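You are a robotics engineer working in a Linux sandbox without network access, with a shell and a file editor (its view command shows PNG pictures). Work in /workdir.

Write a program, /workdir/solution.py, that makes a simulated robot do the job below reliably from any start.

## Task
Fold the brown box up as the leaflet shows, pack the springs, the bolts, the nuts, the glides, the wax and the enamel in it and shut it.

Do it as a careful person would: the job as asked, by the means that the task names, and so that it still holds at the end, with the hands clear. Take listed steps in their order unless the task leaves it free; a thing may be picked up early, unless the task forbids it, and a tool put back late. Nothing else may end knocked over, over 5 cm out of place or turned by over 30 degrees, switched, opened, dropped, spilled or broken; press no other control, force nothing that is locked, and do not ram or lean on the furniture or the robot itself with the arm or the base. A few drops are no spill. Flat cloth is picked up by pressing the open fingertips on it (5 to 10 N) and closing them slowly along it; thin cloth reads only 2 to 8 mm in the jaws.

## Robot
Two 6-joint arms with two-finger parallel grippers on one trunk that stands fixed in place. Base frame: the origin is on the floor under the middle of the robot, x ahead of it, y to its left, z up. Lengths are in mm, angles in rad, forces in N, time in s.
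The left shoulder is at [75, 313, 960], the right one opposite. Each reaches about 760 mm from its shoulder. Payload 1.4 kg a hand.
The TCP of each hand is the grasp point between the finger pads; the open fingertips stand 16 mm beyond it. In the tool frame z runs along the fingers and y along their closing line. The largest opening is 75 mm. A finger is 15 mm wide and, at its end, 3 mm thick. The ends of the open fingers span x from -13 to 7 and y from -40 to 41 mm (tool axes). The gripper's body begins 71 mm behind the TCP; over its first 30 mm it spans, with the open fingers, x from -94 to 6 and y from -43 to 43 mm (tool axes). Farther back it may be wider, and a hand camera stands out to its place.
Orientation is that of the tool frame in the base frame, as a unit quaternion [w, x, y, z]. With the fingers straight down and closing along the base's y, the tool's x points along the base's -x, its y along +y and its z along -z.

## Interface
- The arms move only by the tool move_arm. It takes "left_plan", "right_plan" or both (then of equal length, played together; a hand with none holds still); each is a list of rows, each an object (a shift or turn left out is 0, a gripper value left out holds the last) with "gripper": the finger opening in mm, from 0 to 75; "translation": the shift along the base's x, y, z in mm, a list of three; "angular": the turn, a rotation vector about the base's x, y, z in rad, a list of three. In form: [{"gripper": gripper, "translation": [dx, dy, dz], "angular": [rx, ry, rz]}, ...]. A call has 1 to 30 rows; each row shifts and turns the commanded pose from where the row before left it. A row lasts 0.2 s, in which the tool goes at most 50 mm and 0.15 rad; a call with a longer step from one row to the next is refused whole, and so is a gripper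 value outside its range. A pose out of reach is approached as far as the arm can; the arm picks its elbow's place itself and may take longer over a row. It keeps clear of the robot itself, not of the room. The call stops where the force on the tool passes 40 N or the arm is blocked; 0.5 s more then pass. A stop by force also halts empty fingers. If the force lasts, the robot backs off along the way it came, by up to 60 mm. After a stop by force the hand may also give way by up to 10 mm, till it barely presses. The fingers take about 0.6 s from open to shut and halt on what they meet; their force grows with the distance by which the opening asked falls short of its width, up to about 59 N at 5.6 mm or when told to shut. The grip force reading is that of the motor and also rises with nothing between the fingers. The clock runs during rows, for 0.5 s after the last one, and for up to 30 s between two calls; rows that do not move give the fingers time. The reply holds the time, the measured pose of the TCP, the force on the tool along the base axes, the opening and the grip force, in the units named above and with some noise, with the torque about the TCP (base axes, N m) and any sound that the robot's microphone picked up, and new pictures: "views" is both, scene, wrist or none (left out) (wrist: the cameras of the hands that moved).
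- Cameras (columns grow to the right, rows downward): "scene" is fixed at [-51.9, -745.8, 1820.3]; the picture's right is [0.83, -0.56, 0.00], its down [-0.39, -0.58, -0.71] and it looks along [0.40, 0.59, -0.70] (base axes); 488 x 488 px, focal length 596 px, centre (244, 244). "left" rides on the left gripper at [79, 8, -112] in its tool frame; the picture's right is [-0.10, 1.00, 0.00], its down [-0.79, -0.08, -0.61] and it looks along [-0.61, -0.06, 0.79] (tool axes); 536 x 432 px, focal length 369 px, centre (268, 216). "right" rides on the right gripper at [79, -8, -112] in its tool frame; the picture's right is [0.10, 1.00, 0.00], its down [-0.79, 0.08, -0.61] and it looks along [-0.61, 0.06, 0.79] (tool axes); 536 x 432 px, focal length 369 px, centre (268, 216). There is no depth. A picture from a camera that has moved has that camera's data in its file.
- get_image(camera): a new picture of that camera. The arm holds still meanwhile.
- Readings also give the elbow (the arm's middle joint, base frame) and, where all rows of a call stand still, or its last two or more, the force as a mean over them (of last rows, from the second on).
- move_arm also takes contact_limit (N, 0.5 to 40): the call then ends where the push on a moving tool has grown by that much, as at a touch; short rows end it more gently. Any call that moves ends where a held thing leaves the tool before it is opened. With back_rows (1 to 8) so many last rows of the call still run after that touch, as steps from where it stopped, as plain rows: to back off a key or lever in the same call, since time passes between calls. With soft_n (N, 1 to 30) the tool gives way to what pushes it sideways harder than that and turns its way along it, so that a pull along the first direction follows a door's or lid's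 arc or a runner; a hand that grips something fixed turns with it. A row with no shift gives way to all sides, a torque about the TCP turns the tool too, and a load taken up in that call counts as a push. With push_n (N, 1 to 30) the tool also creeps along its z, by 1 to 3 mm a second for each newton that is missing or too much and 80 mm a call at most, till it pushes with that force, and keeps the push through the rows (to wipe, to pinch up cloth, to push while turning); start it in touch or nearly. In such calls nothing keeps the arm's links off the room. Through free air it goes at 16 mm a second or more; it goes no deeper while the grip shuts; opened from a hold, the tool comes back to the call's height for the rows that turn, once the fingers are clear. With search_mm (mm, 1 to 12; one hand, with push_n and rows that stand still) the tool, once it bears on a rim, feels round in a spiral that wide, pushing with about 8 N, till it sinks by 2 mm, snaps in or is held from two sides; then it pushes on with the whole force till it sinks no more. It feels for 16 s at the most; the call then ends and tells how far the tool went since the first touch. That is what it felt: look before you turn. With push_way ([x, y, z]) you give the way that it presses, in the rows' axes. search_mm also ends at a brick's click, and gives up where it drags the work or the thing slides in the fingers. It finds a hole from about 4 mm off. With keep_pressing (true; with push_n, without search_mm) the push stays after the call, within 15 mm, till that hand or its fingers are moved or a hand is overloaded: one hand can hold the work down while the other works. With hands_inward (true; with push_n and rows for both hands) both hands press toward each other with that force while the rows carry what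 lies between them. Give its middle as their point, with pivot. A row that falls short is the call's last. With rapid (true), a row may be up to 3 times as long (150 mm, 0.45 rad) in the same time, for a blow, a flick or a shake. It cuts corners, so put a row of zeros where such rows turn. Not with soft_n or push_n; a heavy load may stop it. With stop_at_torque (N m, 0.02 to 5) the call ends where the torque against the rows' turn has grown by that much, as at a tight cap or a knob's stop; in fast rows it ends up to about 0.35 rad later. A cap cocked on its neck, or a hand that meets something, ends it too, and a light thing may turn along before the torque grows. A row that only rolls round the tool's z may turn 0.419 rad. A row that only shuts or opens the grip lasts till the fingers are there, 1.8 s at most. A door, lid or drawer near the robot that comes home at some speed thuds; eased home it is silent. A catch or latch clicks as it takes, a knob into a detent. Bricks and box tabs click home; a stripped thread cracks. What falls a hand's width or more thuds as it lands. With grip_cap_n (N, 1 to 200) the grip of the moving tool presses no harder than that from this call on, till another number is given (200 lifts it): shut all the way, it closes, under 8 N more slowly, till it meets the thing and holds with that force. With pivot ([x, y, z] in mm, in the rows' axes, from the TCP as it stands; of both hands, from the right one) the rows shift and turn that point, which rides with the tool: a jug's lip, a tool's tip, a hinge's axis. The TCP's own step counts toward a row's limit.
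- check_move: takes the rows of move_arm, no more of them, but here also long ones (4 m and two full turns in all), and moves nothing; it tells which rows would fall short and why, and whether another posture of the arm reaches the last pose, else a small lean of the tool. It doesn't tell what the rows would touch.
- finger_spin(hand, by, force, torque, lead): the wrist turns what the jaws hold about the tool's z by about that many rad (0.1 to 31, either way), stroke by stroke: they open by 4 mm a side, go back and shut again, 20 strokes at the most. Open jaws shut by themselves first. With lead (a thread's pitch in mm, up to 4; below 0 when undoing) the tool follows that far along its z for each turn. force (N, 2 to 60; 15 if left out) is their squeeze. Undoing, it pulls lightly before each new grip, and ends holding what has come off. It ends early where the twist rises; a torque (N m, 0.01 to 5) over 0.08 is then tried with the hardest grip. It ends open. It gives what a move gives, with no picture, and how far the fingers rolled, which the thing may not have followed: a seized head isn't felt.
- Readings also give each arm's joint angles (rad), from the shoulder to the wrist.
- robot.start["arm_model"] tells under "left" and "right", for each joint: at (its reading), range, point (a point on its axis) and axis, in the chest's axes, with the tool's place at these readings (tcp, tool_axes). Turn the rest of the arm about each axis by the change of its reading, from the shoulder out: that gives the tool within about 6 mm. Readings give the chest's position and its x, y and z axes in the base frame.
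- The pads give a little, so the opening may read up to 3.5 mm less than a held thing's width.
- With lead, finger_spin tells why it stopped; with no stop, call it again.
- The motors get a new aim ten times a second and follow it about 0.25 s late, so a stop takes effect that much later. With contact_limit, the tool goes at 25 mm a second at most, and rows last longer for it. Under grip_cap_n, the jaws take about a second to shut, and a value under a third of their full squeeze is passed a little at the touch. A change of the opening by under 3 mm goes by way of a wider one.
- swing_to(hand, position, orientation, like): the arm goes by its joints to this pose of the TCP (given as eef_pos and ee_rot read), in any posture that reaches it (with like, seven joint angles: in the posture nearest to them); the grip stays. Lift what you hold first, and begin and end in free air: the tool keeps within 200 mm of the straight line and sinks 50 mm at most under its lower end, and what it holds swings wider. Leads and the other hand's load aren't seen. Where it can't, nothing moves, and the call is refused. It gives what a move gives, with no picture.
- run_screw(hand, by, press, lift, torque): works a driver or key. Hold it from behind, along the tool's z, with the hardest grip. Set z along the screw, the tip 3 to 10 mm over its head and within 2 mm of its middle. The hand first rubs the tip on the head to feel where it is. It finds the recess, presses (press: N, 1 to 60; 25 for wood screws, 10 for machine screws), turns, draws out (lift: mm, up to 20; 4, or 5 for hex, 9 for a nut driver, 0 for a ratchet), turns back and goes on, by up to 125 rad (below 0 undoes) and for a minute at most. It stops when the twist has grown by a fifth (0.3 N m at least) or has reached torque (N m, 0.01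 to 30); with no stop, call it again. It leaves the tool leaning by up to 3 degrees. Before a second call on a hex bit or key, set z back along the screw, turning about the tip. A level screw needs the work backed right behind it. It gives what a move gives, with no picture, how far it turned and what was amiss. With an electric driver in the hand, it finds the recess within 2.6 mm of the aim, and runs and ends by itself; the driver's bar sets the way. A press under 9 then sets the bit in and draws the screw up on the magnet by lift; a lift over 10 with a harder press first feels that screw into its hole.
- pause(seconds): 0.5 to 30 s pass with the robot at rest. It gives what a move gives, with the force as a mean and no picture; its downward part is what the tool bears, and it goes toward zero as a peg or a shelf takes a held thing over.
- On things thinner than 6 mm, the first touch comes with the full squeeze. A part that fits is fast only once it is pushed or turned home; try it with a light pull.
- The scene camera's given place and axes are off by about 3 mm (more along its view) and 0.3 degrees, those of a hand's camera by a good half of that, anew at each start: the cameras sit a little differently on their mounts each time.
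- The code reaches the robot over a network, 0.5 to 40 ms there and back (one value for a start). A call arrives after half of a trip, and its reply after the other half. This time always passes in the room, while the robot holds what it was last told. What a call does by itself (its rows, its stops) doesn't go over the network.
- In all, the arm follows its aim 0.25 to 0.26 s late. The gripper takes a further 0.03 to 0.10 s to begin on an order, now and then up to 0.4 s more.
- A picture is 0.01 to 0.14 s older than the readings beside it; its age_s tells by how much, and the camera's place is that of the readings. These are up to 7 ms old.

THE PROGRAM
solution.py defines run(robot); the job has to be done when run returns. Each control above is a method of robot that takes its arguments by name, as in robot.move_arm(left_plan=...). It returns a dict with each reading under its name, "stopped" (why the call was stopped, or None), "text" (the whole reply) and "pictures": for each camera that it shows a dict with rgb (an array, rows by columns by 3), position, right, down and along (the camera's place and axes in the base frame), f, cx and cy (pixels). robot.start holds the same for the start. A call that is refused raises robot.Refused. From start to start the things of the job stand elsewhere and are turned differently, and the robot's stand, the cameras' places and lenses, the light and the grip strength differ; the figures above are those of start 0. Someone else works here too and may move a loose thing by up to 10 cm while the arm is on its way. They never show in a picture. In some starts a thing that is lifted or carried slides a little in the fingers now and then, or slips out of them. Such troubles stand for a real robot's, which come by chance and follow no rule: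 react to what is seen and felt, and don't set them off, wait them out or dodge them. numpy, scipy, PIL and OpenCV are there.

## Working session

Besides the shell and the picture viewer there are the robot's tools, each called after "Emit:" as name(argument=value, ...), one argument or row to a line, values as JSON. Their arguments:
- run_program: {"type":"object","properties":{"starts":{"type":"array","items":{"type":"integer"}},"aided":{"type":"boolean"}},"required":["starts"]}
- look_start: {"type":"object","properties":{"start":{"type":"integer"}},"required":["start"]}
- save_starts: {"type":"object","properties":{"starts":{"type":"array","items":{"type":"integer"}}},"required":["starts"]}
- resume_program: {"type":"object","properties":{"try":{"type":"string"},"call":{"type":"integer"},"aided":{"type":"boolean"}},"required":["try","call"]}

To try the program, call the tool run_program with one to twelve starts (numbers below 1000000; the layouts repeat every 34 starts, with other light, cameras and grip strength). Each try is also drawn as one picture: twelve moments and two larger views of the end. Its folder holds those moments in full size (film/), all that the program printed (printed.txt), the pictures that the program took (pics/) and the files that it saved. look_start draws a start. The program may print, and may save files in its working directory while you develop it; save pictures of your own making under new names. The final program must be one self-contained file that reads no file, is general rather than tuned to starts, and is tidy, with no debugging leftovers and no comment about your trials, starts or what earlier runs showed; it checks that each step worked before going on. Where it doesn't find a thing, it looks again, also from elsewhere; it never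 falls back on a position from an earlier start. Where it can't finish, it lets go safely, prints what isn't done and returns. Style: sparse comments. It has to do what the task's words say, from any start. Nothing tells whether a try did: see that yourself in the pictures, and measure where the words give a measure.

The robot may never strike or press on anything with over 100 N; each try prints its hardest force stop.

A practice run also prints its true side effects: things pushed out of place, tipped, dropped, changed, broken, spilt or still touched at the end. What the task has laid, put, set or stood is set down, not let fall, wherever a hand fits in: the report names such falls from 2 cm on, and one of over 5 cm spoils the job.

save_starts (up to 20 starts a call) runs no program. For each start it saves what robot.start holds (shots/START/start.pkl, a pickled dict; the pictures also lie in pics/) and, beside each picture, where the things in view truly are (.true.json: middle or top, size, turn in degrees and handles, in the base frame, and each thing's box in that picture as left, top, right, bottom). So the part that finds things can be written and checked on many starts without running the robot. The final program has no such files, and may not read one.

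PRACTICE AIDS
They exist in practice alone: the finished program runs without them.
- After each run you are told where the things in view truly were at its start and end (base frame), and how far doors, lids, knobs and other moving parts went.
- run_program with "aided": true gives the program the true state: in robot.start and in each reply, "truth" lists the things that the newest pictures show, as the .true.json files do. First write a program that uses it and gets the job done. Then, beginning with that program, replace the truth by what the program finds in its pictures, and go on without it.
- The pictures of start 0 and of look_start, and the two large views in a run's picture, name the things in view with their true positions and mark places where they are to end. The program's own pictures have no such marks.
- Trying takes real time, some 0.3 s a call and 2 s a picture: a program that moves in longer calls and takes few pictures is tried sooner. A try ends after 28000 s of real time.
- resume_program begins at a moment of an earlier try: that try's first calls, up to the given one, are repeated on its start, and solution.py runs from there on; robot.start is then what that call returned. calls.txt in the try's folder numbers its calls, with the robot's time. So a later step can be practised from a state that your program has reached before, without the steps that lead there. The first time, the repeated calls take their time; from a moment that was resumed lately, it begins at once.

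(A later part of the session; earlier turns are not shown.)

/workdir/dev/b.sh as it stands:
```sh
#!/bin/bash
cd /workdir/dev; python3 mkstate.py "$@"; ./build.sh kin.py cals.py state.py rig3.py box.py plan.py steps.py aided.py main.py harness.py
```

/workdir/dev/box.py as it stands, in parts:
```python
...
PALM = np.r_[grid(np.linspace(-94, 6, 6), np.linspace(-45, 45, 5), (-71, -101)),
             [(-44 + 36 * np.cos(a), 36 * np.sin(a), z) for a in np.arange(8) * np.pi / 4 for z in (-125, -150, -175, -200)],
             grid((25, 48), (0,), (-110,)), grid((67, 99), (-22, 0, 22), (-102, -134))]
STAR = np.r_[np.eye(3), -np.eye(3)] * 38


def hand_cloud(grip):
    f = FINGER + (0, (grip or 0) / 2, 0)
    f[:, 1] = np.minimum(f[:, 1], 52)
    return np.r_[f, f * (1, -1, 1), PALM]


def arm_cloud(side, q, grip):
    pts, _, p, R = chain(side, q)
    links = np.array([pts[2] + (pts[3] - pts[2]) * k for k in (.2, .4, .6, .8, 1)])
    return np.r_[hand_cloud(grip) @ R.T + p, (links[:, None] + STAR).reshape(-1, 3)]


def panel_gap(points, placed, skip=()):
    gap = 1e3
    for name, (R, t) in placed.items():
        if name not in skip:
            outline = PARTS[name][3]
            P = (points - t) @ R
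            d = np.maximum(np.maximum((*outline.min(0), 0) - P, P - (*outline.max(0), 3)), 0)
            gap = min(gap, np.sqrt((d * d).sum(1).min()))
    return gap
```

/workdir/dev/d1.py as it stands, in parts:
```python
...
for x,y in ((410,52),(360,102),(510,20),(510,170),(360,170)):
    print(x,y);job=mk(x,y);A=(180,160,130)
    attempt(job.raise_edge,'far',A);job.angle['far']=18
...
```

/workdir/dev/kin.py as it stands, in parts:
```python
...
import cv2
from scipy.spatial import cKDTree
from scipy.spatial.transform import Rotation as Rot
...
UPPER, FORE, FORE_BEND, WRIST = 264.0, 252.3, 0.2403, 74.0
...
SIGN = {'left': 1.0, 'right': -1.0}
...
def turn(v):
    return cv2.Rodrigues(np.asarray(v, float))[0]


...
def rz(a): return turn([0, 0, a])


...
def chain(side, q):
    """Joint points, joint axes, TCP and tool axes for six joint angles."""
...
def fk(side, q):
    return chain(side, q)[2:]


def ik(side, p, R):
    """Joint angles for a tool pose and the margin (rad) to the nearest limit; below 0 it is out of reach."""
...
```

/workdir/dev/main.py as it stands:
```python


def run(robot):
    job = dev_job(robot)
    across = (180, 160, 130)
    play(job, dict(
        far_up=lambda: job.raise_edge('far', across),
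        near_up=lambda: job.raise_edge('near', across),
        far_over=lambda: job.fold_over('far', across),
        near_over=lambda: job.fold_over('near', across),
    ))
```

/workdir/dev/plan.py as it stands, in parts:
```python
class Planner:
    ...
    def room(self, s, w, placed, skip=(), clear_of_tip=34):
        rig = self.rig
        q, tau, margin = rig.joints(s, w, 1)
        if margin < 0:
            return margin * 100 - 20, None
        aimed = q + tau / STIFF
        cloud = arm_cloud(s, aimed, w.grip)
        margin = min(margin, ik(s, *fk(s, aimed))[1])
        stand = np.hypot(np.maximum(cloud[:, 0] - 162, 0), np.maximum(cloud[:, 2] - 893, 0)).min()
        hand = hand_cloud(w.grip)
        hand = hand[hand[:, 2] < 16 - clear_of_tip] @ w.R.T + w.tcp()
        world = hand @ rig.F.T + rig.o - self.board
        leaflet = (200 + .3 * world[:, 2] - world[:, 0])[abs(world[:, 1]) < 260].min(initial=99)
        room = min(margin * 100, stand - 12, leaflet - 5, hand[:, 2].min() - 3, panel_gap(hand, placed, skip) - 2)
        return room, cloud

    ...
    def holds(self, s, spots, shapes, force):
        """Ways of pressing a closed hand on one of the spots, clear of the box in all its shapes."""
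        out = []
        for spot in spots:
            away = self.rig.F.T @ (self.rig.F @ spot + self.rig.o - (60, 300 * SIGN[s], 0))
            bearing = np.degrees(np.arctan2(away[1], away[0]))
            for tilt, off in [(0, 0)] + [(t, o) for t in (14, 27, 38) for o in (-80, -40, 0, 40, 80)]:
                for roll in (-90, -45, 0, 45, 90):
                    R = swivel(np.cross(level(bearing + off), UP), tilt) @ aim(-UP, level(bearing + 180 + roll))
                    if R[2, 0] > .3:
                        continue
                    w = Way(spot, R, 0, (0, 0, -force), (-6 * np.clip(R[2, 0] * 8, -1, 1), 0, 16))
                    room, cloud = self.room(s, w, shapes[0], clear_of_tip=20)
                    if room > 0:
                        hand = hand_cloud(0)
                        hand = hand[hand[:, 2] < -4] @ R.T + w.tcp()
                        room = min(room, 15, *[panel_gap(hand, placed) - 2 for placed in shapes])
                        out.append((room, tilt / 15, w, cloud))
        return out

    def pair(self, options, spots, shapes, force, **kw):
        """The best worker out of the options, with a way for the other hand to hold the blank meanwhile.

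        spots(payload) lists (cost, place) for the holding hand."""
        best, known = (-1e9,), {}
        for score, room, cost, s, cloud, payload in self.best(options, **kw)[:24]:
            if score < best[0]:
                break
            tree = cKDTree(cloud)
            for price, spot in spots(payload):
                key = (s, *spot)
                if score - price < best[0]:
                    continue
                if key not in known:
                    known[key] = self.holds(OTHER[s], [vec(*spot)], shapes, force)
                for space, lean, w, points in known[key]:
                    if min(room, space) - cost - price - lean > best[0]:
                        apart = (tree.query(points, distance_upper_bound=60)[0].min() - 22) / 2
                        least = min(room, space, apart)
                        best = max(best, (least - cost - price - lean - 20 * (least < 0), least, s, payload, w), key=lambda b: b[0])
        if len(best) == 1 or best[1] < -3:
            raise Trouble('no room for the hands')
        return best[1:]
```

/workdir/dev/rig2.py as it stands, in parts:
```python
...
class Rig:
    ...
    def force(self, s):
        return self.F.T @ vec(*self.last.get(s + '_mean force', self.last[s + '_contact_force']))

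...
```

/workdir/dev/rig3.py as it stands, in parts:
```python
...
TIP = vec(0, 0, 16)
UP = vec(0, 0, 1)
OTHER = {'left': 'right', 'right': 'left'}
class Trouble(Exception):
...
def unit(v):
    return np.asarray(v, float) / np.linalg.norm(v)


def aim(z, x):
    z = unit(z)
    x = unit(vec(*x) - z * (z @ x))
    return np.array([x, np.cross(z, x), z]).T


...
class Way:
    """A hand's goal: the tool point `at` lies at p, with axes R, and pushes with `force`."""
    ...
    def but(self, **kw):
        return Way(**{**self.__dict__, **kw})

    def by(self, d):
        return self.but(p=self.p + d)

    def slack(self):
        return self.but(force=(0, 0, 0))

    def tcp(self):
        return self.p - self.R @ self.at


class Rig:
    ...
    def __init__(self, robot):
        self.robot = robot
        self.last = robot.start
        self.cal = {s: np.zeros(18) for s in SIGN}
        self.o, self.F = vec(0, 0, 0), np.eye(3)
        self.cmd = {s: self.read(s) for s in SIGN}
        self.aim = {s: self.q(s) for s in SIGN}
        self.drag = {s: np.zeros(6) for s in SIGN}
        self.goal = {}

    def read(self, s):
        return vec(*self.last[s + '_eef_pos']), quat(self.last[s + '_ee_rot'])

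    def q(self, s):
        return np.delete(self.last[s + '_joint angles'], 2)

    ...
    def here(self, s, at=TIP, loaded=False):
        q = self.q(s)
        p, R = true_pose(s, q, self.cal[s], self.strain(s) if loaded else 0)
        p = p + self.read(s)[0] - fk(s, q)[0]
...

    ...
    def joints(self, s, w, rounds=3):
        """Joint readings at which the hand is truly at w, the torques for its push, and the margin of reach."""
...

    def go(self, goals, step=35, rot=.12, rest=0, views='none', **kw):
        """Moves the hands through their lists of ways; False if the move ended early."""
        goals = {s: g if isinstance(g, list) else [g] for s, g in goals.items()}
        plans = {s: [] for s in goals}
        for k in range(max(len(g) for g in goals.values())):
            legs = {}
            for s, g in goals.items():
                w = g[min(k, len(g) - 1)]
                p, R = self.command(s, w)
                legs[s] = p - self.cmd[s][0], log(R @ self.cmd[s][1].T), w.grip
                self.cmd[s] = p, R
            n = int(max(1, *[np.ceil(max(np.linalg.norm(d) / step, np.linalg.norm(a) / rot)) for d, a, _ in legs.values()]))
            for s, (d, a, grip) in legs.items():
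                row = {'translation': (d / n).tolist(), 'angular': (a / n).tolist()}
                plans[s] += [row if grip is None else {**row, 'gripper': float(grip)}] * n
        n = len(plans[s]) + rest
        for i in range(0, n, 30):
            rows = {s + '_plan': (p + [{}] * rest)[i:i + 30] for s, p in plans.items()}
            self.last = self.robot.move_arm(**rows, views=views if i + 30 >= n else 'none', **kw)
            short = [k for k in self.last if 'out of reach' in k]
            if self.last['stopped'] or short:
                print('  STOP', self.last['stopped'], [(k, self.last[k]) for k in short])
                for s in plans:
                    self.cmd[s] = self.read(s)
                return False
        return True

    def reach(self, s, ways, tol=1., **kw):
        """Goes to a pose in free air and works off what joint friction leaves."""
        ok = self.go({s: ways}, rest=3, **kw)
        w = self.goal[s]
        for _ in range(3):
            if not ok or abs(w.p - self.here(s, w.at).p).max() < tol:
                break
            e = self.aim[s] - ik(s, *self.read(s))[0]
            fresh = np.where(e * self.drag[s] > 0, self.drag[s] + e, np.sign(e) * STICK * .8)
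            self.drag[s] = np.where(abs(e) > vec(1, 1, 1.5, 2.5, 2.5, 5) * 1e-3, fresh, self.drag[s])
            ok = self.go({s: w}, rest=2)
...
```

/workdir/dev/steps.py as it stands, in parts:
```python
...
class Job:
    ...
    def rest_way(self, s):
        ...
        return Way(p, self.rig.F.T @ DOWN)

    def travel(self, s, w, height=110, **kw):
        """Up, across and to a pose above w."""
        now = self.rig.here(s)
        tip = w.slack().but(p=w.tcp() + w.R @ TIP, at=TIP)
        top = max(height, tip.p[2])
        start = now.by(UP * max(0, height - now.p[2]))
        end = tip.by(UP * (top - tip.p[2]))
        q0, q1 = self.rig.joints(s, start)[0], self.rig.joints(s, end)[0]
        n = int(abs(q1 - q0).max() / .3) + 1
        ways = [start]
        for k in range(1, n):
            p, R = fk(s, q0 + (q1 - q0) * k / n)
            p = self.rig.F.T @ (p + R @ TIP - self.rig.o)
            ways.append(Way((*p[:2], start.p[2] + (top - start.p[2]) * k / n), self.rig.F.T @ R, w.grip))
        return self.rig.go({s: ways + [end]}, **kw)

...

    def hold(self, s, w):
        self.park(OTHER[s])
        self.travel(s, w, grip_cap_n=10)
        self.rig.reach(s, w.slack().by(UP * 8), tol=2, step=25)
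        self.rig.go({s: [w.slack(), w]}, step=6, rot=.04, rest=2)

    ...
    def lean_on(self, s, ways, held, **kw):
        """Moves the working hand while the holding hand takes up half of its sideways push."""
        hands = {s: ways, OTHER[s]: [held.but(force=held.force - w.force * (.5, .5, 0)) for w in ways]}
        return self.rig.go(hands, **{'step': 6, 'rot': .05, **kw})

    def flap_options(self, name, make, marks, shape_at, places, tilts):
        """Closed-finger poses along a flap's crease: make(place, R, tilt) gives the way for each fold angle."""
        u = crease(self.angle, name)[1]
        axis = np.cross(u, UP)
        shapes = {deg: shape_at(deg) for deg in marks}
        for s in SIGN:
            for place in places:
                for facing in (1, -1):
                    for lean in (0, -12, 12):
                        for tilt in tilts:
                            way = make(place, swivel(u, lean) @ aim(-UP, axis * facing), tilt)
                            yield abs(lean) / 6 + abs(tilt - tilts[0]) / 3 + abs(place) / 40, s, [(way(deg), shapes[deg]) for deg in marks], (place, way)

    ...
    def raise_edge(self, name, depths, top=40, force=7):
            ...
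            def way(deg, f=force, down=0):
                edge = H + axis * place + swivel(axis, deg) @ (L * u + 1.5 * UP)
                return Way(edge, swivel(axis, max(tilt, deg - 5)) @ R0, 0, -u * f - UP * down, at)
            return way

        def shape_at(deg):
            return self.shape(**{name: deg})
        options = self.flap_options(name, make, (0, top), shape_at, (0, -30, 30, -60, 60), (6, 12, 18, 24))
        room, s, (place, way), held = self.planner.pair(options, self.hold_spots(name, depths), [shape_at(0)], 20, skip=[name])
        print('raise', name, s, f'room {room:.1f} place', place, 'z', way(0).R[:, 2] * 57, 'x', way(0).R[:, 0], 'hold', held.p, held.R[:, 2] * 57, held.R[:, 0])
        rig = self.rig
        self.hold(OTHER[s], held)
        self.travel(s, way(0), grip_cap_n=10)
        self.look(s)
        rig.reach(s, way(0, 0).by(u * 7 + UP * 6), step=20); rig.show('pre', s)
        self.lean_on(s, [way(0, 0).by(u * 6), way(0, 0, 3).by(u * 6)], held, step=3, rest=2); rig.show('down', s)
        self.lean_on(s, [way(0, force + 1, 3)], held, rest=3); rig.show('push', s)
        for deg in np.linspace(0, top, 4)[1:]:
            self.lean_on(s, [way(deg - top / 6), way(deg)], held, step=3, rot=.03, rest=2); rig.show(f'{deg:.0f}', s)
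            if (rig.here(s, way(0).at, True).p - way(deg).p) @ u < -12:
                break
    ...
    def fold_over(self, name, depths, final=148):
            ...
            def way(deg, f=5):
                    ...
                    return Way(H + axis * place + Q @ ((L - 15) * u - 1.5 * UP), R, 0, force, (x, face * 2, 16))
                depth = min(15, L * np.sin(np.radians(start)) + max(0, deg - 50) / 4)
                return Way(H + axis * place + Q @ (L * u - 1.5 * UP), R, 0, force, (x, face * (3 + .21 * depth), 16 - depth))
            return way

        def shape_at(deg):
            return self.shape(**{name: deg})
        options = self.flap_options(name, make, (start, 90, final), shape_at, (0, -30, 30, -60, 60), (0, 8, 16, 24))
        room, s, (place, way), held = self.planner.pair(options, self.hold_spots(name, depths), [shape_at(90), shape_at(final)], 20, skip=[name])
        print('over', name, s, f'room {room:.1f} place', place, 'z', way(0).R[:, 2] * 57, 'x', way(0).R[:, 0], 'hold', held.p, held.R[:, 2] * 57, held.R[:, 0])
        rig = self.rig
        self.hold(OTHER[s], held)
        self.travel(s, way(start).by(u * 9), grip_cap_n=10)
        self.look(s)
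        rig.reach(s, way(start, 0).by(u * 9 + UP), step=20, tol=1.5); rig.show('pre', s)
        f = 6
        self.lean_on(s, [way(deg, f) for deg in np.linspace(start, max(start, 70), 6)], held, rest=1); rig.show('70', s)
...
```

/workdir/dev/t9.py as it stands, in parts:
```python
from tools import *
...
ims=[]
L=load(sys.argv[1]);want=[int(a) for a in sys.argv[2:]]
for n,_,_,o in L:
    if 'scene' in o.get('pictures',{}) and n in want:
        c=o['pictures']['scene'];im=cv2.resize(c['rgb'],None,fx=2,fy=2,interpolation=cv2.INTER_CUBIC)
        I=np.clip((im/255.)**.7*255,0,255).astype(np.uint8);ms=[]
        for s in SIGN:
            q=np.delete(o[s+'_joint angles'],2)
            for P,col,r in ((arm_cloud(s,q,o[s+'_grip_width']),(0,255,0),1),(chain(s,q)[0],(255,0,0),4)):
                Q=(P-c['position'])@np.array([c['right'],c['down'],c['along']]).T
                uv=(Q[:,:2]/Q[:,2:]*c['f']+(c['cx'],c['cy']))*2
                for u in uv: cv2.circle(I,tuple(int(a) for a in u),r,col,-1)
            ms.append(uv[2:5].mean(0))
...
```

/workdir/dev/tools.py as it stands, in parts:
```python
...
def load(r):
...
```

View /workdir/pics/m.png

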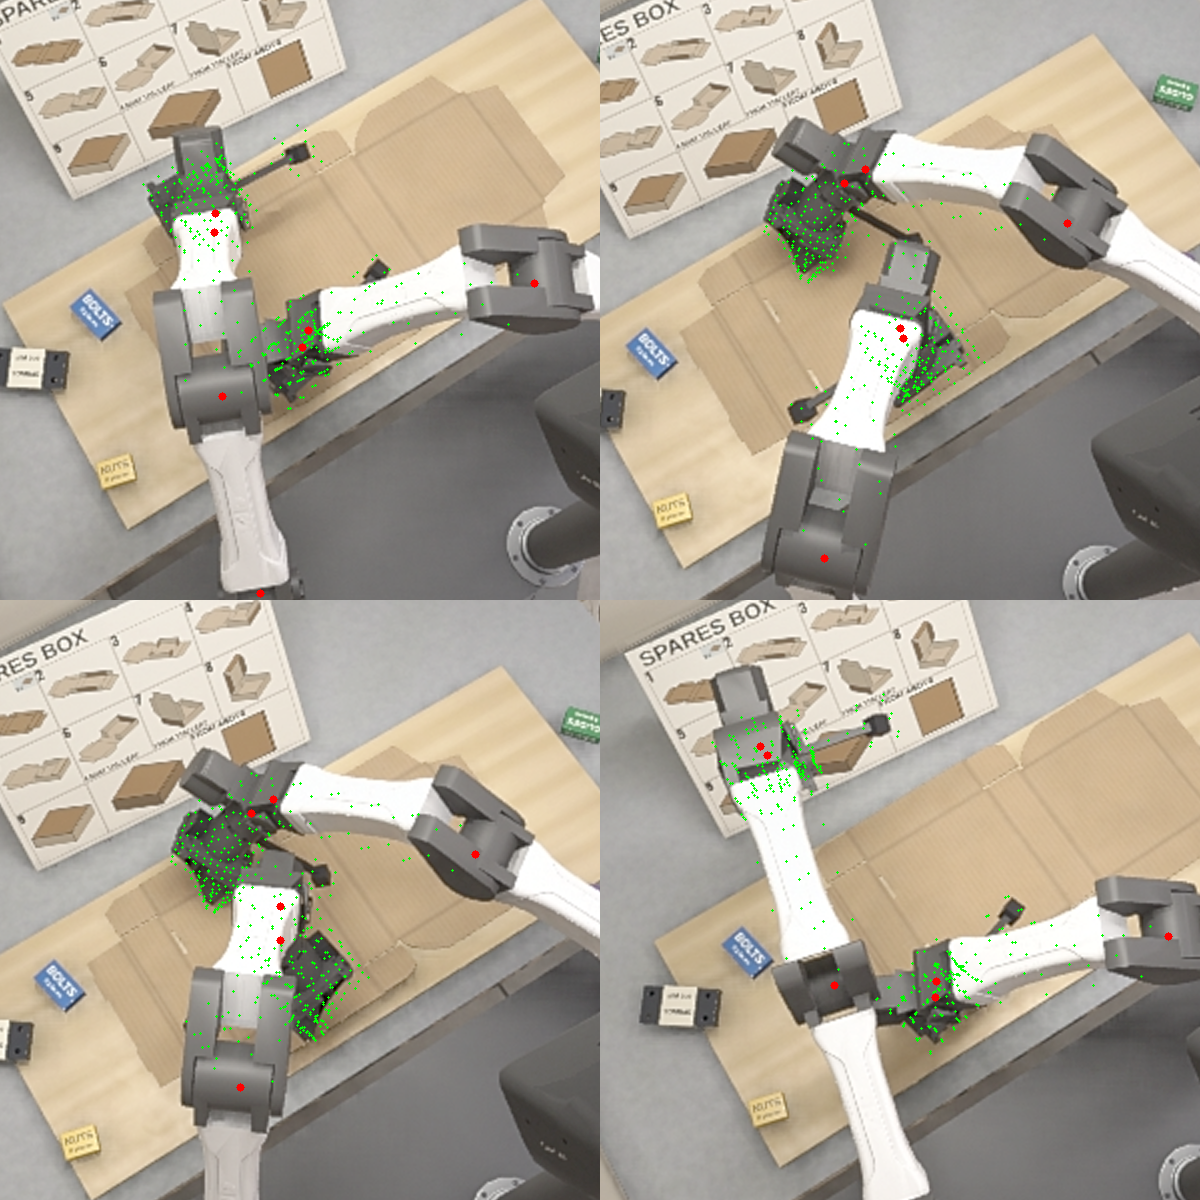

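```bash
cd /workdir/dev; python3 - <<'EOF'
s=open('box.py').read()
i=s.index('STAR =');j=s.index('def hand_cloud')
s=s[:i]+'\n\n'+s[j:]
i=s.index('def arm_cloud');j=s.index('def panel_gap')
s=s[:i]+'''def arm_balls(side, q, grip=0):
    """Balls (x, y, z, radius) that cover an arm."""
    (_, shoulder, elbow, wrist, roll, _), axes, p, R = chain(side, q)
    across, motor = axes[1], axes[4] * SIGN[side]
    along = turn(across * FORE_BEND) @ unit(wrist - elbow)
    balls = [(*shoulder + (elbow - shoulder) * k, 34) for k in (.4, .55, .7, .85)]
    balls += [(*p + across * k, 36) for p in (elbow, (elbow + wrist - along * 170) / 2, wrist - along * 170) for k in (-20, 20)]
    balls += [(*wrist - along * k, 34) for k in (35, 70, 105, 140)]
    balls += [(*wrist, 42), (*(wrist + roll) / 2 + motor * 30, 40)] + [(*roll + motor * k, 37) for k in (0, 35, 70)]
    hand = hand_cloud(grip) @ R.T + p
    return np.r_[balls, np.c_[hand, np.full(len(hand), 4)]]


def ball_gap(a, b):
    return (cdist(a[:, :3], b[:, :3]) - a[:, 3:] - b[:, 3]).min()


'''+s[j:]
s=s.replace("[(-44 + 36 * np.cos(a), 36 * np.sin(a), z) for a in np.arange(8) * np.pi / 4 for z in (-125, -150, -175, -200)]","[(-44 + 36 * np.cos(a), 36 * np.sin(a), z) for a in np.arange(8) * np.pi / 4 for z in (-122, -144)]")
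open('box.py','w').write(s)
s=open('kin.py').read().replace('from scipy.spatial import cKDTree','from scipy.spatial.distance import cdist');open('kin.py','w').write(s)
s=open('t9.py').read()
s=s.replace("((arm_cloud(s,q,o[s+'_grip_width']),(0,255,0),1),(chain(s,q)[0],(255,0,0),4))","((arm_balls(s,q,o[s+'_grip_width']),(0,255,0),1),)").replace("Q=(P-c","r=P[:,3];P=P[:,:3];Q=(P-c").replace("for u in uv: cv2.circle(I,tuple(int(a) for a in u),r,col,-1)","for u,rr in zip(uv,r/Q[:,2]*c['f']*2): cv2.circle(I,tuple(int(a) for a in u),int(rr) if rr>12 else 1,col,1)").replace("uv[2:5]","uv[10:18]")
s+='''
for n,_,_,o in L:
    if 'left_joint angles' in o and n in (10,11,12,29,30,31,32,33,34,35,48,49,50,51): print(n,round(ball_gap(*[arm_balls(s,np.delete(o[s+'_joint angles'],2),o[s+'_grip_width']) for s in SIGN]),1),end='; ')
'''
open('t9.py','w').write(s)
EOF
./b.sh; python3 t9.py 026 38 49
```

```text
10 46.0; 11 74.8; 12 65.0; 29 69.2; 30 73.2; 31 82.5; 32 74.9; 33 64.6; 34 36.1; 35 19.6; 48 15.0; 49 18.4; 50 16.3; 51 0.0; 
```

View /workdir/pics/m.png

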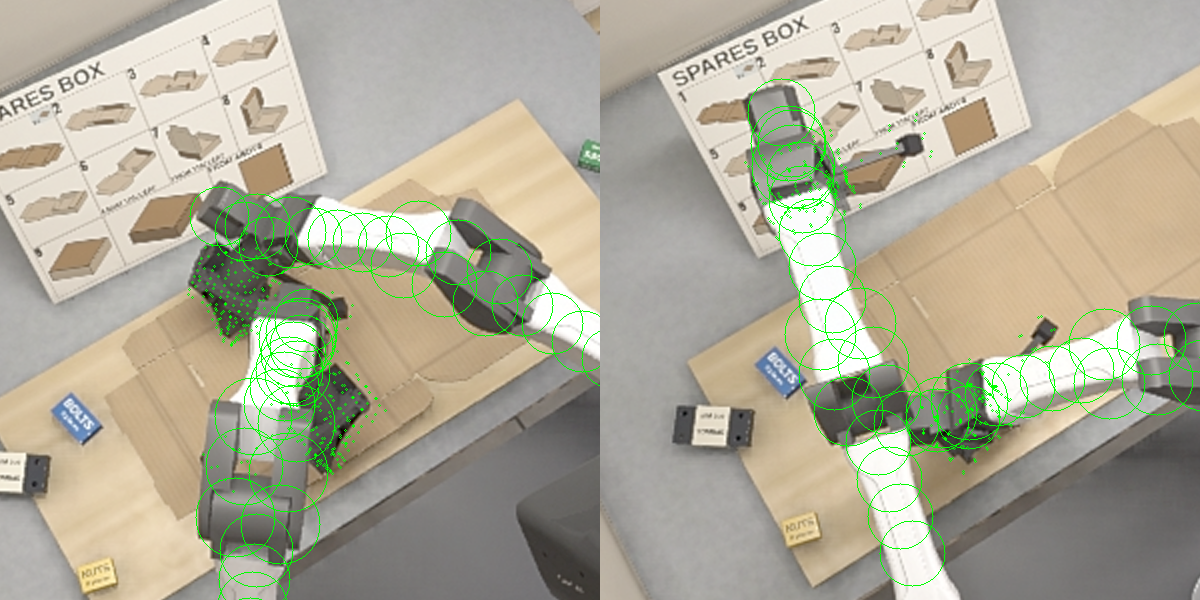

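```bash
cd /workdir/dev; cat > t10.py <<'EOF'
from tools import *
L=load(sys.argv[1]);a,b=int(sys.argv[2]),int(sys.argv[3])
for n,name,kw,o in L:
    if a<=n<=b and 'left_eef_pos' in o:
        print(n,name,{k[0]:len(v) for k,v in kw.items() if 'plan' in k},*[f"{s[0]} {o[s+'_eef_pos']} F {o[s+'_contact_force']}" for s in ('left','right')])
EOF
python3 t10.py 026 2 13;  python3 t10.py 026 22 36
```

```text
2 move_arm {'r': 23} l [341.4, 374.2, 944.9] F [-2.3, -0.6, -0.8] r [328.4, 81.0, 878.1] F [0.2, -0.1, 1.7]
3 move_arm {'r': 8} l [341.6, 374.2, 944.9] F [-2.4, -1.6, -0.3] r [327.4, 81.0, 777.4] F [-1.0, 0.2, 1.3]
4 move_arm {'r': 10} l [341.6, 374.2, 944.9] F [-1.8, -0.7, -0.1] r [322.9, 77.8, 765.4] F [-2.1, -1.7, 28.1]
5 move_arm {'l': 17} l [570.1, 72.0, 881.3] F [-4.4, 1.6, -1.3] r [323.0, 77.8, 765.5] F [-0.6, -0.3, 27.4]
6 move_arm {'l': 1} l [565.6, 73.7, 880.7] F [-5.5, 2.1, -0.6] r [323.1, 77.8, 765.5] F [-0.8, -0.4, 27.1]
7 move_arm {'l': 9} l [573.9, 74.9, 778.5] F [-1.3, 0.0, 1.0] r [323.1, 77.8, 765.5] F [-1.1, -0.5, 27.4]
8 move_arm {'l': 9, 'r': 9} l [571.5, 74.2, 771.0] F [4.0, -1.7, 9.8] r [323.7, 77.8, 765.8] F [-2.0, -0.9, 26.6]
9 move_arm {'l': 13, 'r': 13} l [560.4, 71.9, 770.3] F [3.6, 2.7, 2.0] r [326.3, 79.1, 767.5] F [-6.5, -0.4, 26.0]
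10 move_arm {'l': 10, 'r': 10} l [560.1, 71.8, 781.1] F [13.4, -2.0, -2.5] r [325.6, 78.9, 767.3] F [-5.5, 1.7, 26.8]
11 move_arm {'l': 12, 'r': 12} l [554.1, 71.6, 796.6] F [12.1, -1.9, -3.5] r [325.5, 78.7, 767.8] F [-5.4, 0.0, 27.1]
12 move_arm {'l': 12, 'r': 12} l [542.9, 72.2, 799.0] F [-3.5, 1.7, 0.9] r [326.8, 80.1, 770.9] F [-2.1, -1.3, 4.8]
13 pause {} l [545.5, 71.1, 800.0] F [-1.8, 1.5, 1.4] r [327.0, 80.1, 771.1] F [-2.3, -0.7, 5.0]
22 move_arm {'r': 3} l [346.5, 373.6, 946.9] F [2.1, 0.0, 0.0] r [489.7, 75.6, 773.8] F [4.1, 2.6, -1.8]
23 move_arm {'r': 3} l [346.5, 373.6, 946.9] F [2.7, 0.4, 0.1] r [492.3, 76.5, 776.0] F [-0.1, -0.8, -1.6]
24 move_arm {'r': 18} l [346.5, 373.6, 946.9] F [2.2, 1.2, -0.1] r [484.6, 69.7, 755.2] F [0.9, -2.2, 27.1]
25 move_arm {'l': 17} l [257.4, 62.5, 879.7] F [-1.4, 1.3, 0.7] r [484.5, 69.8, 755.0] F [1.3, -2.2, 26.5]
26 move_arm {'l': 1} l [257.3, 62.2, 879.6] F [-1.7, 1.6, 0.2] r [484.5, 69.8, 755.0] F [0.8, -1.7, 27.1]
27 move_arm {'l': 9} l [249.4, 62.6, 778.6] F [0.2, -0.5, 0.9] r [484.6, 69.8, 755.0] F [-0.2, -1.5, 27.5]
28 move_arm {'l': 3} l [242.5, 63.9, 774.5] F [1.8, -1.5, -0.9] r [484.5, 69.8, 755.0] F [0.5, -2.0, 27.1]
29 move_arm {'l': 3} l [247.2, 57.4, 782.9] F [1.6, -1.6, -2.3] r [484.6, 69.9, 755.0] F [1.0, -2.5, 27.5]
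30 move_arm {'l': 3} l [253.3, 64.2, 782.3] F [-0.1, 0.2, -0.9] r [484.6, 69.9, 755.0] F [0.5, -1.9, 26.9]
31 move_arm {'l': 8, 'r': 8} l [251.3, 66.1, 771.0] F [-3.0, 1.7, 1.4] r [486.7, 69.2, 757.3] F [1.1, 0.2, 27.3]
32 move_arm {'l': 12, 'r': 12} l [258.6, 67.4, 773.0] F [-13.2, 1.2, 0.9] r [482.9, 70.1, 754.3] F [5.3, -1.2, 26.9]
33 move_arm {'l': 8, 'r': 8} l [261.0, 67.4, 785.0] F [-13.5, 3.2, -1.9] r [483.4, 69.9, 754.6] F [5.9, 0.6, 27.0]
34 move_arm {'l': 10, 'r': 10} l [270.8, 69.4, 793.8] F [-11.1, 2.4, 0.8] r [483.9, 70.0, 754.3] F [5.0, -0.4, 25.7]
35 move_arm {'l': 12, 'r': 12} l [276.2, 70.4, 797.1] F [-11.3, 2.6, 1.6] r [484.0, 70.0, 754.3] F [4.9, -0.6, 25.5]
36 pause {} l [276.6, 70.2, 797.3] F [-9.2, 1.7, 2.3] r [484.1, 70.2, 754.1] F [2.8, -1.8, 26.7]
```

```bash
cd /workdir/dev; python3 - <<'EOF'
s=open('box.py').read()
s=s.replace('''    hand = hand_cloud(grip) @ R.T + p
    return np.r_[balls, np.c_[hand, np.full(len(hand), 4)]]''','''    hand = HAND_BALLS + (0, 0, 0, (grip or 0) / 3) * (HAND_BALLS[:, 2:3] > -60)
    return np.r_[balls, np.c_[hand[:, :3] @ R.T + p, hand[:, 3]]]''')
s=s.replace('''

def hand_cloud''','''HAND_BALLS = np.array([(-6, 0, 0, 18), (-22, 0, -38, 30), (-62, 0, -55, 32), (-44, 0, -125, 42), (35, 0, -110, 14), (60, 0, -114, 14), (83, 0, -118, 24)]
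                      + [(x, y, -85, 33) for x in (-20, -68) for y in (-20, 20)])


def hand_cloud''',1).replace("(-102, -134))]\n\nHAND","(-102, -134))]\nHAND")
open('box.py','w').write(s)

s=open('plan.py').read()
s=s.replace('''        cloud = arm_cloud(s, aimed, w.grip)
        margin = min(margin, ik(s, *fk(s, aimed))[1])
        stand = np.hypot(np.maximum(cloud[:, 0] - 162, 0), np.maximum(cloud[:, 2] - 893, 0)).min()
''','''        cloud = arm_balls(s, q, w.grip)
        if w.force.any():
            cloud = np.r_[cloud, arm_balls(s, aimed, w.grip)]
            margin = min(margin, ik(s, *fk(s, aimed))[1])
        stand = (np.hypot(np.maximum(cloud[:, 0] - 162, 0), np.maximum(cloud[:, 2] - 893, 0)) - cloud[:, 3]).min()
''').replace('stand - 12','stand - 6')
s=s.replace("for t in (14, 27, 38) for o in (-80, -40, 0, 40, 80)","for t in (15, 28, 38, 47) for o in (-70, -35, 0, 35, 70)")
s=s.replace("            tree = cKDTree(cloud)\n","").replace("apart = (tree.query(points, distance_upper_bound=60)[0].min() - 22) / 2","apart = (ball_gap(cloud, points) - 12) / 1.5")
open('plan.py','w').write(s)

s=open('rig3.py').read()
s=s.replace('''        self.goal = {}

''','''        self.goal = {}
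        self.lost = set()

''',1)
s=s.replace('''        plans = {s: [] for s in goals}
        for k in range(max(len(g) for g in goals.values())):
            legs = {}
''','''        plans = {s: [] for s in goals}
        count = max(len(g) for g in goals.values())
        self.guard([{s: g[min(k, len(g) - 1)] for s, g in goals.items()} for k in range(count)])
        for k in range(count):
            legs = {}
''')
s=s.replace('''    def go(self, goals''','''    def guard(self, stations):
        """Refuses a move on which the arms would come too near each other."""
        now = {s: self.q(s) for s in SIGN}
        least = min(10, ball_gap(*[arm_balls(s, now[s]) for s in SIGN]) - 3)
        for station in stations:
            then = {**now, **{s: self.joints(s, w, 1)[0] for s, w in station.items()}}
            for k in (.33, .67, 1):
                if ball_gap(*[arm_balls(s, now[s] + k * (then[s] - now[s])) for s in SIGN]) < least:
                    raise Trouble('the arms would meet')
            now = then

    def go(self, goals''')
s=s.replace('''                    self.cmd[s] = self.read(s)
                return False
        return True
''','''                    self.cmd[s] = self.read(s)
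                    self.lost.add(s)
                return False
        return True

    def regain(self, s):
        """After a stop the commanded pose is unsure; in free air a swing to a given pose pins it down again."""
        if s in self.lost:
            p, R = self.read(s)
            p = p + 8 * UP
            self.last = self.robot.swing_to(hand=s, position=p.tolist(), orientation=np.roll(Rot.from_matrix(R).as_quat(), 1).tolist(), like=self.last[s + '_joint angles'])
            self.cmd[s], self.aim[s], self.drag[s] = (p, R), ik(s, p, R)[0], np.zeros(6)
            self.lost.remove(s)
''')
open('rig3.py','w').write(s)

s=open('steps.py').read()
i=s.index('    def travel(');j=s.index('    def hold(')
s=s[:i]+'''    def aside(self, s, w):
        """The same pose, moved toward the arm's own side of the table."""
        rig = self.rig
        p = rig.F @ w.p + rig.o - (60, 300 * SIGN[s], 0)
        shift = SIGN[s] * np.clip(-SIGN[s] * p[1] - 40, 0, 150)
        yaw = np.arctan2(p[1] + shift, p[0]) - np.arctan2(p[1], p[0])
        return w.but(p=w.p + rig.F[1] * shift, R=rz(yaw) @ w.R)

    def travel(self, s, w, height=100, **kw):
        """Up, out to the arm's own side, across, and in again to a pose above w."""
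        rig = self.rig
        now = rig.here(s)
        start = now.by(UP * max(0, height - now.p[2]))
        if s in rig.lost:
            rig.go({s: start})
            rig.regain(s)
        end = w.slack().but(p=w.tcp() + w.R @ TIP, at=TIP)
        end = end.by(UP * max(0, height - end.p[2]))
        ways = [start]
        for _ in range(2):
            a, b = (self.aside(s, start), self.aside(s, end)) if _ else (start, end)
            q0, q1 = rig.joints(s, a)[0], rig.joints(s, b)[0]
            n = int(abs(q1 - q0).max() / .25) + 1
            ways = [start, a]
            for k in range(1, n):
                p, R = fk(s, q0 + (q1 - q0) * k / n)
                p = rig.F.T @ (p + R @ TIP - rig.o)
                ways.append(Way((*p[:2], a.p[2] + (b.p[2] - a.p[2]) * k / n), rig.F.T @ R, w.grip))
            ways += [b, end]
            other = arm_balls(OTHER[s], rig.q(OTHER[s]))
            gaps = [ball_gap(arm_balls(s, rig.joints(s, v, 1)[0]), other) for v in ways]
            if min(gaps) > min(gaps[0], gaps[-1], 60) - 2:
                break
        return rig.go({s: [v for v, u in zip(ways, ways[1:] + [None]) if v is not u]}, **kw)

    def park(self, s):
        if np.linalg.norm(self.rig.here(s).p - self.rest_way(s).p) > 25:
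            self.travel(s, self.rest_way(s))

'''+s[j:]
s=s.replace("for lean in (0, -12, 12):","for lean in (0, -12, 12, -24, 24):").replace("top=40","top=32").replace(", [shape_at(0)], 20,",", [shape_at(0)], 18,").replace("shape_at(final)], 20,","shape_at(final)], 18,")
s=s.replace("[(way(deg), shapes[deg]) for deg in marks]","[(way(deg), shapes[deg]) for deg in marks] + [(way(marks[0], 0).by(UP * 100), shapes[marks[0]])]")
s=s.replace("self.travel(s, way(0), grip_cap_n=10)","self.travel(s, way(0).by(u * 7), grip_cap_n=10)")
open('steps.py','w').write(s)
EOF
sed -i 's/(180, 160, 130)/(150, 125, 100)/' main.py; sed -i 's/(180,160,130)/(150,125,100)/' d1.py; sed -i "s/^        return self.rig.go(hands, \*\*{'step': 6, 'rot': .05, \*\*kw})/        if not self.rig.go(hands, **{'step': 6, 'rot': .05, **kw}):\n            raise Trouble('stopped')/" steps.py;  ./b.sh; time python3 d1.py
```

```text
410 52
raise far left room 14.1 place -30 z [ 11.9   0.  -55.8] x [ 0. -1.  0.] hold [-48.4  30.    3. ] [ 14.1   4.2 -55.1] [ 0.1 -1.  -0. ]
raise near left room 11.0 place 0 z [ -5.8 -11.9 -55.4] x [-0.   1.  -0.2] hold [ 23.4 -30.    3. ] [-12.4  32.8 -44.9] [-0.8 -0.6 -0.2]
   slow 14.2
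over far left room 13.8 place -60 z [  7.9   0.  -56.4] x [ 0. -1.  0.] hold [-48.4  60.    3. ] [ 25.3   8.6 -50.3] [ 0.2 -1.  -0.1]
over near left room 10.0 place 0 z [  0.  -11.9 -55.8] x [ 0.   1.  -0.2] hold [ 23.4 -30.    3. ] [-14.8  39.  -38.9] [-0.2 -0.7 -0.7]
   slow 15.0
360 102
raise far left room 15.0 place -30 z [  6.    0.  -56.7] x [ 0. -1.  0.] hold [-48.4  30.    3. ] [ 13.4   6.2 -55.1] [ 0.3 -1.  -0. ]
raise near right room 14.1 place 0 z [-16.1  23.2 -49.5] x [-0.1 -0.9 -0.4] hold [48.4 30.   3. ] [ -2.7 -26.6 -50.3] [-0.9  0.4 -0.2]
   slow 13.3
over far left room 14.9 place -30 z [  0.   0. -57.] x [ 0. -1.  0.] hold [-48.4  30.    3. ] [ 13.5  23.1 -50.3] [ 0.3 -0.9 -0.3]
over near left room 2.7 place 0 z [-21.2 -23.2 -47.6] x [-0.2  0.9 -0.4] hold [ 23.4 -30.    3. ] [-17.   30.7 -44.9] [-1.  -0.1  0.3]
   slow 15.3
510 20
raise far left room 6.4 place -60 z [ 21.2 -23.2 -47.6] x [-0.2 -0.9  0.4] hold [-48.4  60.    3. ] [ 14.6   2.2 -55.1] [ 0.7 -0.7  0.1]
raise near left room 11.4 place 0 z [ -5.4 -23.2 -51.8] x [-0.   0.9 -0.4] hold [ 48.4 -30.    3. ] [ 14.7  31.9 -44.9] [-0.8 -0.3 -0.5]
   slow 7.8
over far left room 1.9 place -60 z [ 21.2 -23.2 -47.6] x [-0.2 -0.9  0.4] hold [-48.4  60.    3. ] [ 26.5   3.9 -50.3] [ 0.6 -0.7  0.3]
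over near left room 12.7 place 0 z [  0.  -23.2 -52.1] x [ 0.   0.9 -0.4] hold [ 48.4 -30.    3. ] [ 14.7  31.9 -44.9] [-0.8 -0.3 -0.5]
   slow 11.1
510 170
raise far left room 11.6 place -30 z [ 23.2   0.  -52.1] x [ 0. -1.  0.] hold [-48.4  30.    3. ] [ 33.7   9.8 -44.9] [-0.7  0.7 -0.4]
raise near left room 9.1 place 0 z [ -5.8 -11.9 -55.4] x [ 0.  -1.   0.2] hold [ 48.4 -30.    3. ] [ 31.3  27.6 -38.9] [-0.8  0.2 -0.5]
over far left room 9.0 place -30 z [ 22.7 -11.9 -50.9] x [-0.1 -1.   0.2] hold [-48.4  30.    3. ] [ 22.   27.4 -44.9] [ 0.8 -0.6  0. ]
over near left room 9.9 place -30 z [  0.  -11.9 -55.8] x [ 0.  -1.   0.2] hold [ -1.6 -60.    3. ] [  9.1  40.7 -38.9] [-0.7 -0.4 -0.6]
360 170
raise far left room 15.0 place 30 z [  6.    0.  -56.7] x [ 0. -1.  0.] hold [-48.4 -30.    3. ] [ 13.3   6.3 -55.1] [ 0.3 -1.  -0. ]
   slow 6.3
raise near left room 12.7 place 0 z [-22.7 -11.9 -50.9] x [ 0.1 -1.   0.2] hold [48.4  0.   3. ] [  0.9  35.1 -44.9] [-0.6 -0.6 -0.5]
   slow 13.0
over far left room 14.9 place 0 z [  0.   0. -57.] x [ 0. -1.  0.] hold [-48.4   0.    3. ] [ 12.6  23.6 -50.3] [ 0.3 -0.9 -0.3]
   slow 5.9
over near left room 7.7 place 0 z [-23.2   0.  -52.1] x [ 0. -1.  0.] hold [ 48.4 -30.    3. ] [  2.5  41.6 -38.9] [-0.6 -0.5 -0.6]
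   slow 16.8
real	2m31.010s
user	2m29.788s
sys	0m0.129s
```

```bash
cd /workdir; ls; ls dev; wc -l dev/*.py
```

```text
__pycache__
dev
pics
runs
shots
solution.py
start0
aided.py
b.sh
box.py
build.sh
cal_004_start1.pkl
cal_004_start11.pkl
cals.py
d1.py
dry.py
exp1.py
exp2.py
exp3.py
exp4.py
exp5.py
exp6.py
exp7.py
exp8.py
exp9.py
exp_cal.py
exp_grip.py
fit0.py
fold1.py
hand.py
harness.py
kin.py
main.py
mkstate.py
mont.py
p.sh
plan.py
rect.py
rig0.py
rig1.py
rig2.py
rig3.py
rigmod.py
state.py
steps.py
t1.py
t10.py
t2.py
t3.py
t4.py
t5.py
t6.py
t7.py
t8.py
t9.py
tools.py
v.py
   40 dev/aided.py
   98 dev/box.py
    2 dev/cals.py
    7 dev/d1.py
   18 dev/dry.py
   24 dev/exp1.py
   20 dev/exp2.py
    9 dev/exp3.py
   47 dev/exp4.py
   47 dev/exp5.py
   45 dev/exp6.py
   13 dev/exp7.py
   55 dev/exp8.py
   44 dev/exp9.py
   29 dev/exp_cal.py
   21 dev/exp_grip.py
   85 dev/fit0.py
  122 dev/fold1.py
   24 dev/hand.py
   62 dev/harness.py
   74 dev/kin.py
   11 dev/main.py
    6 dev/mkstate.py
   14 dev/mont.py
   90 dev/plan.py
   16 dev/rect.py
   40 dev/rig0.py
  128 dev/rig1.py
  163 dev/rig2.py
  197 dev/rig3.py
  181 dev/rigmod.py
    2 dev/state.py
  176 dev/steps.py
   19 dev/t1.py
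    5 dev/t10.py
   38 dev/t2.py
   20 dev/t3.py
   36 dev/t4.py
   21 dev/t5.py
   26 dev/t6.py
   40 dev/t7.py
    4 dev/t8.py
   21 dev/t9.py
   25 dev/tools.py
    5 dev/v.py
 2170 total
```

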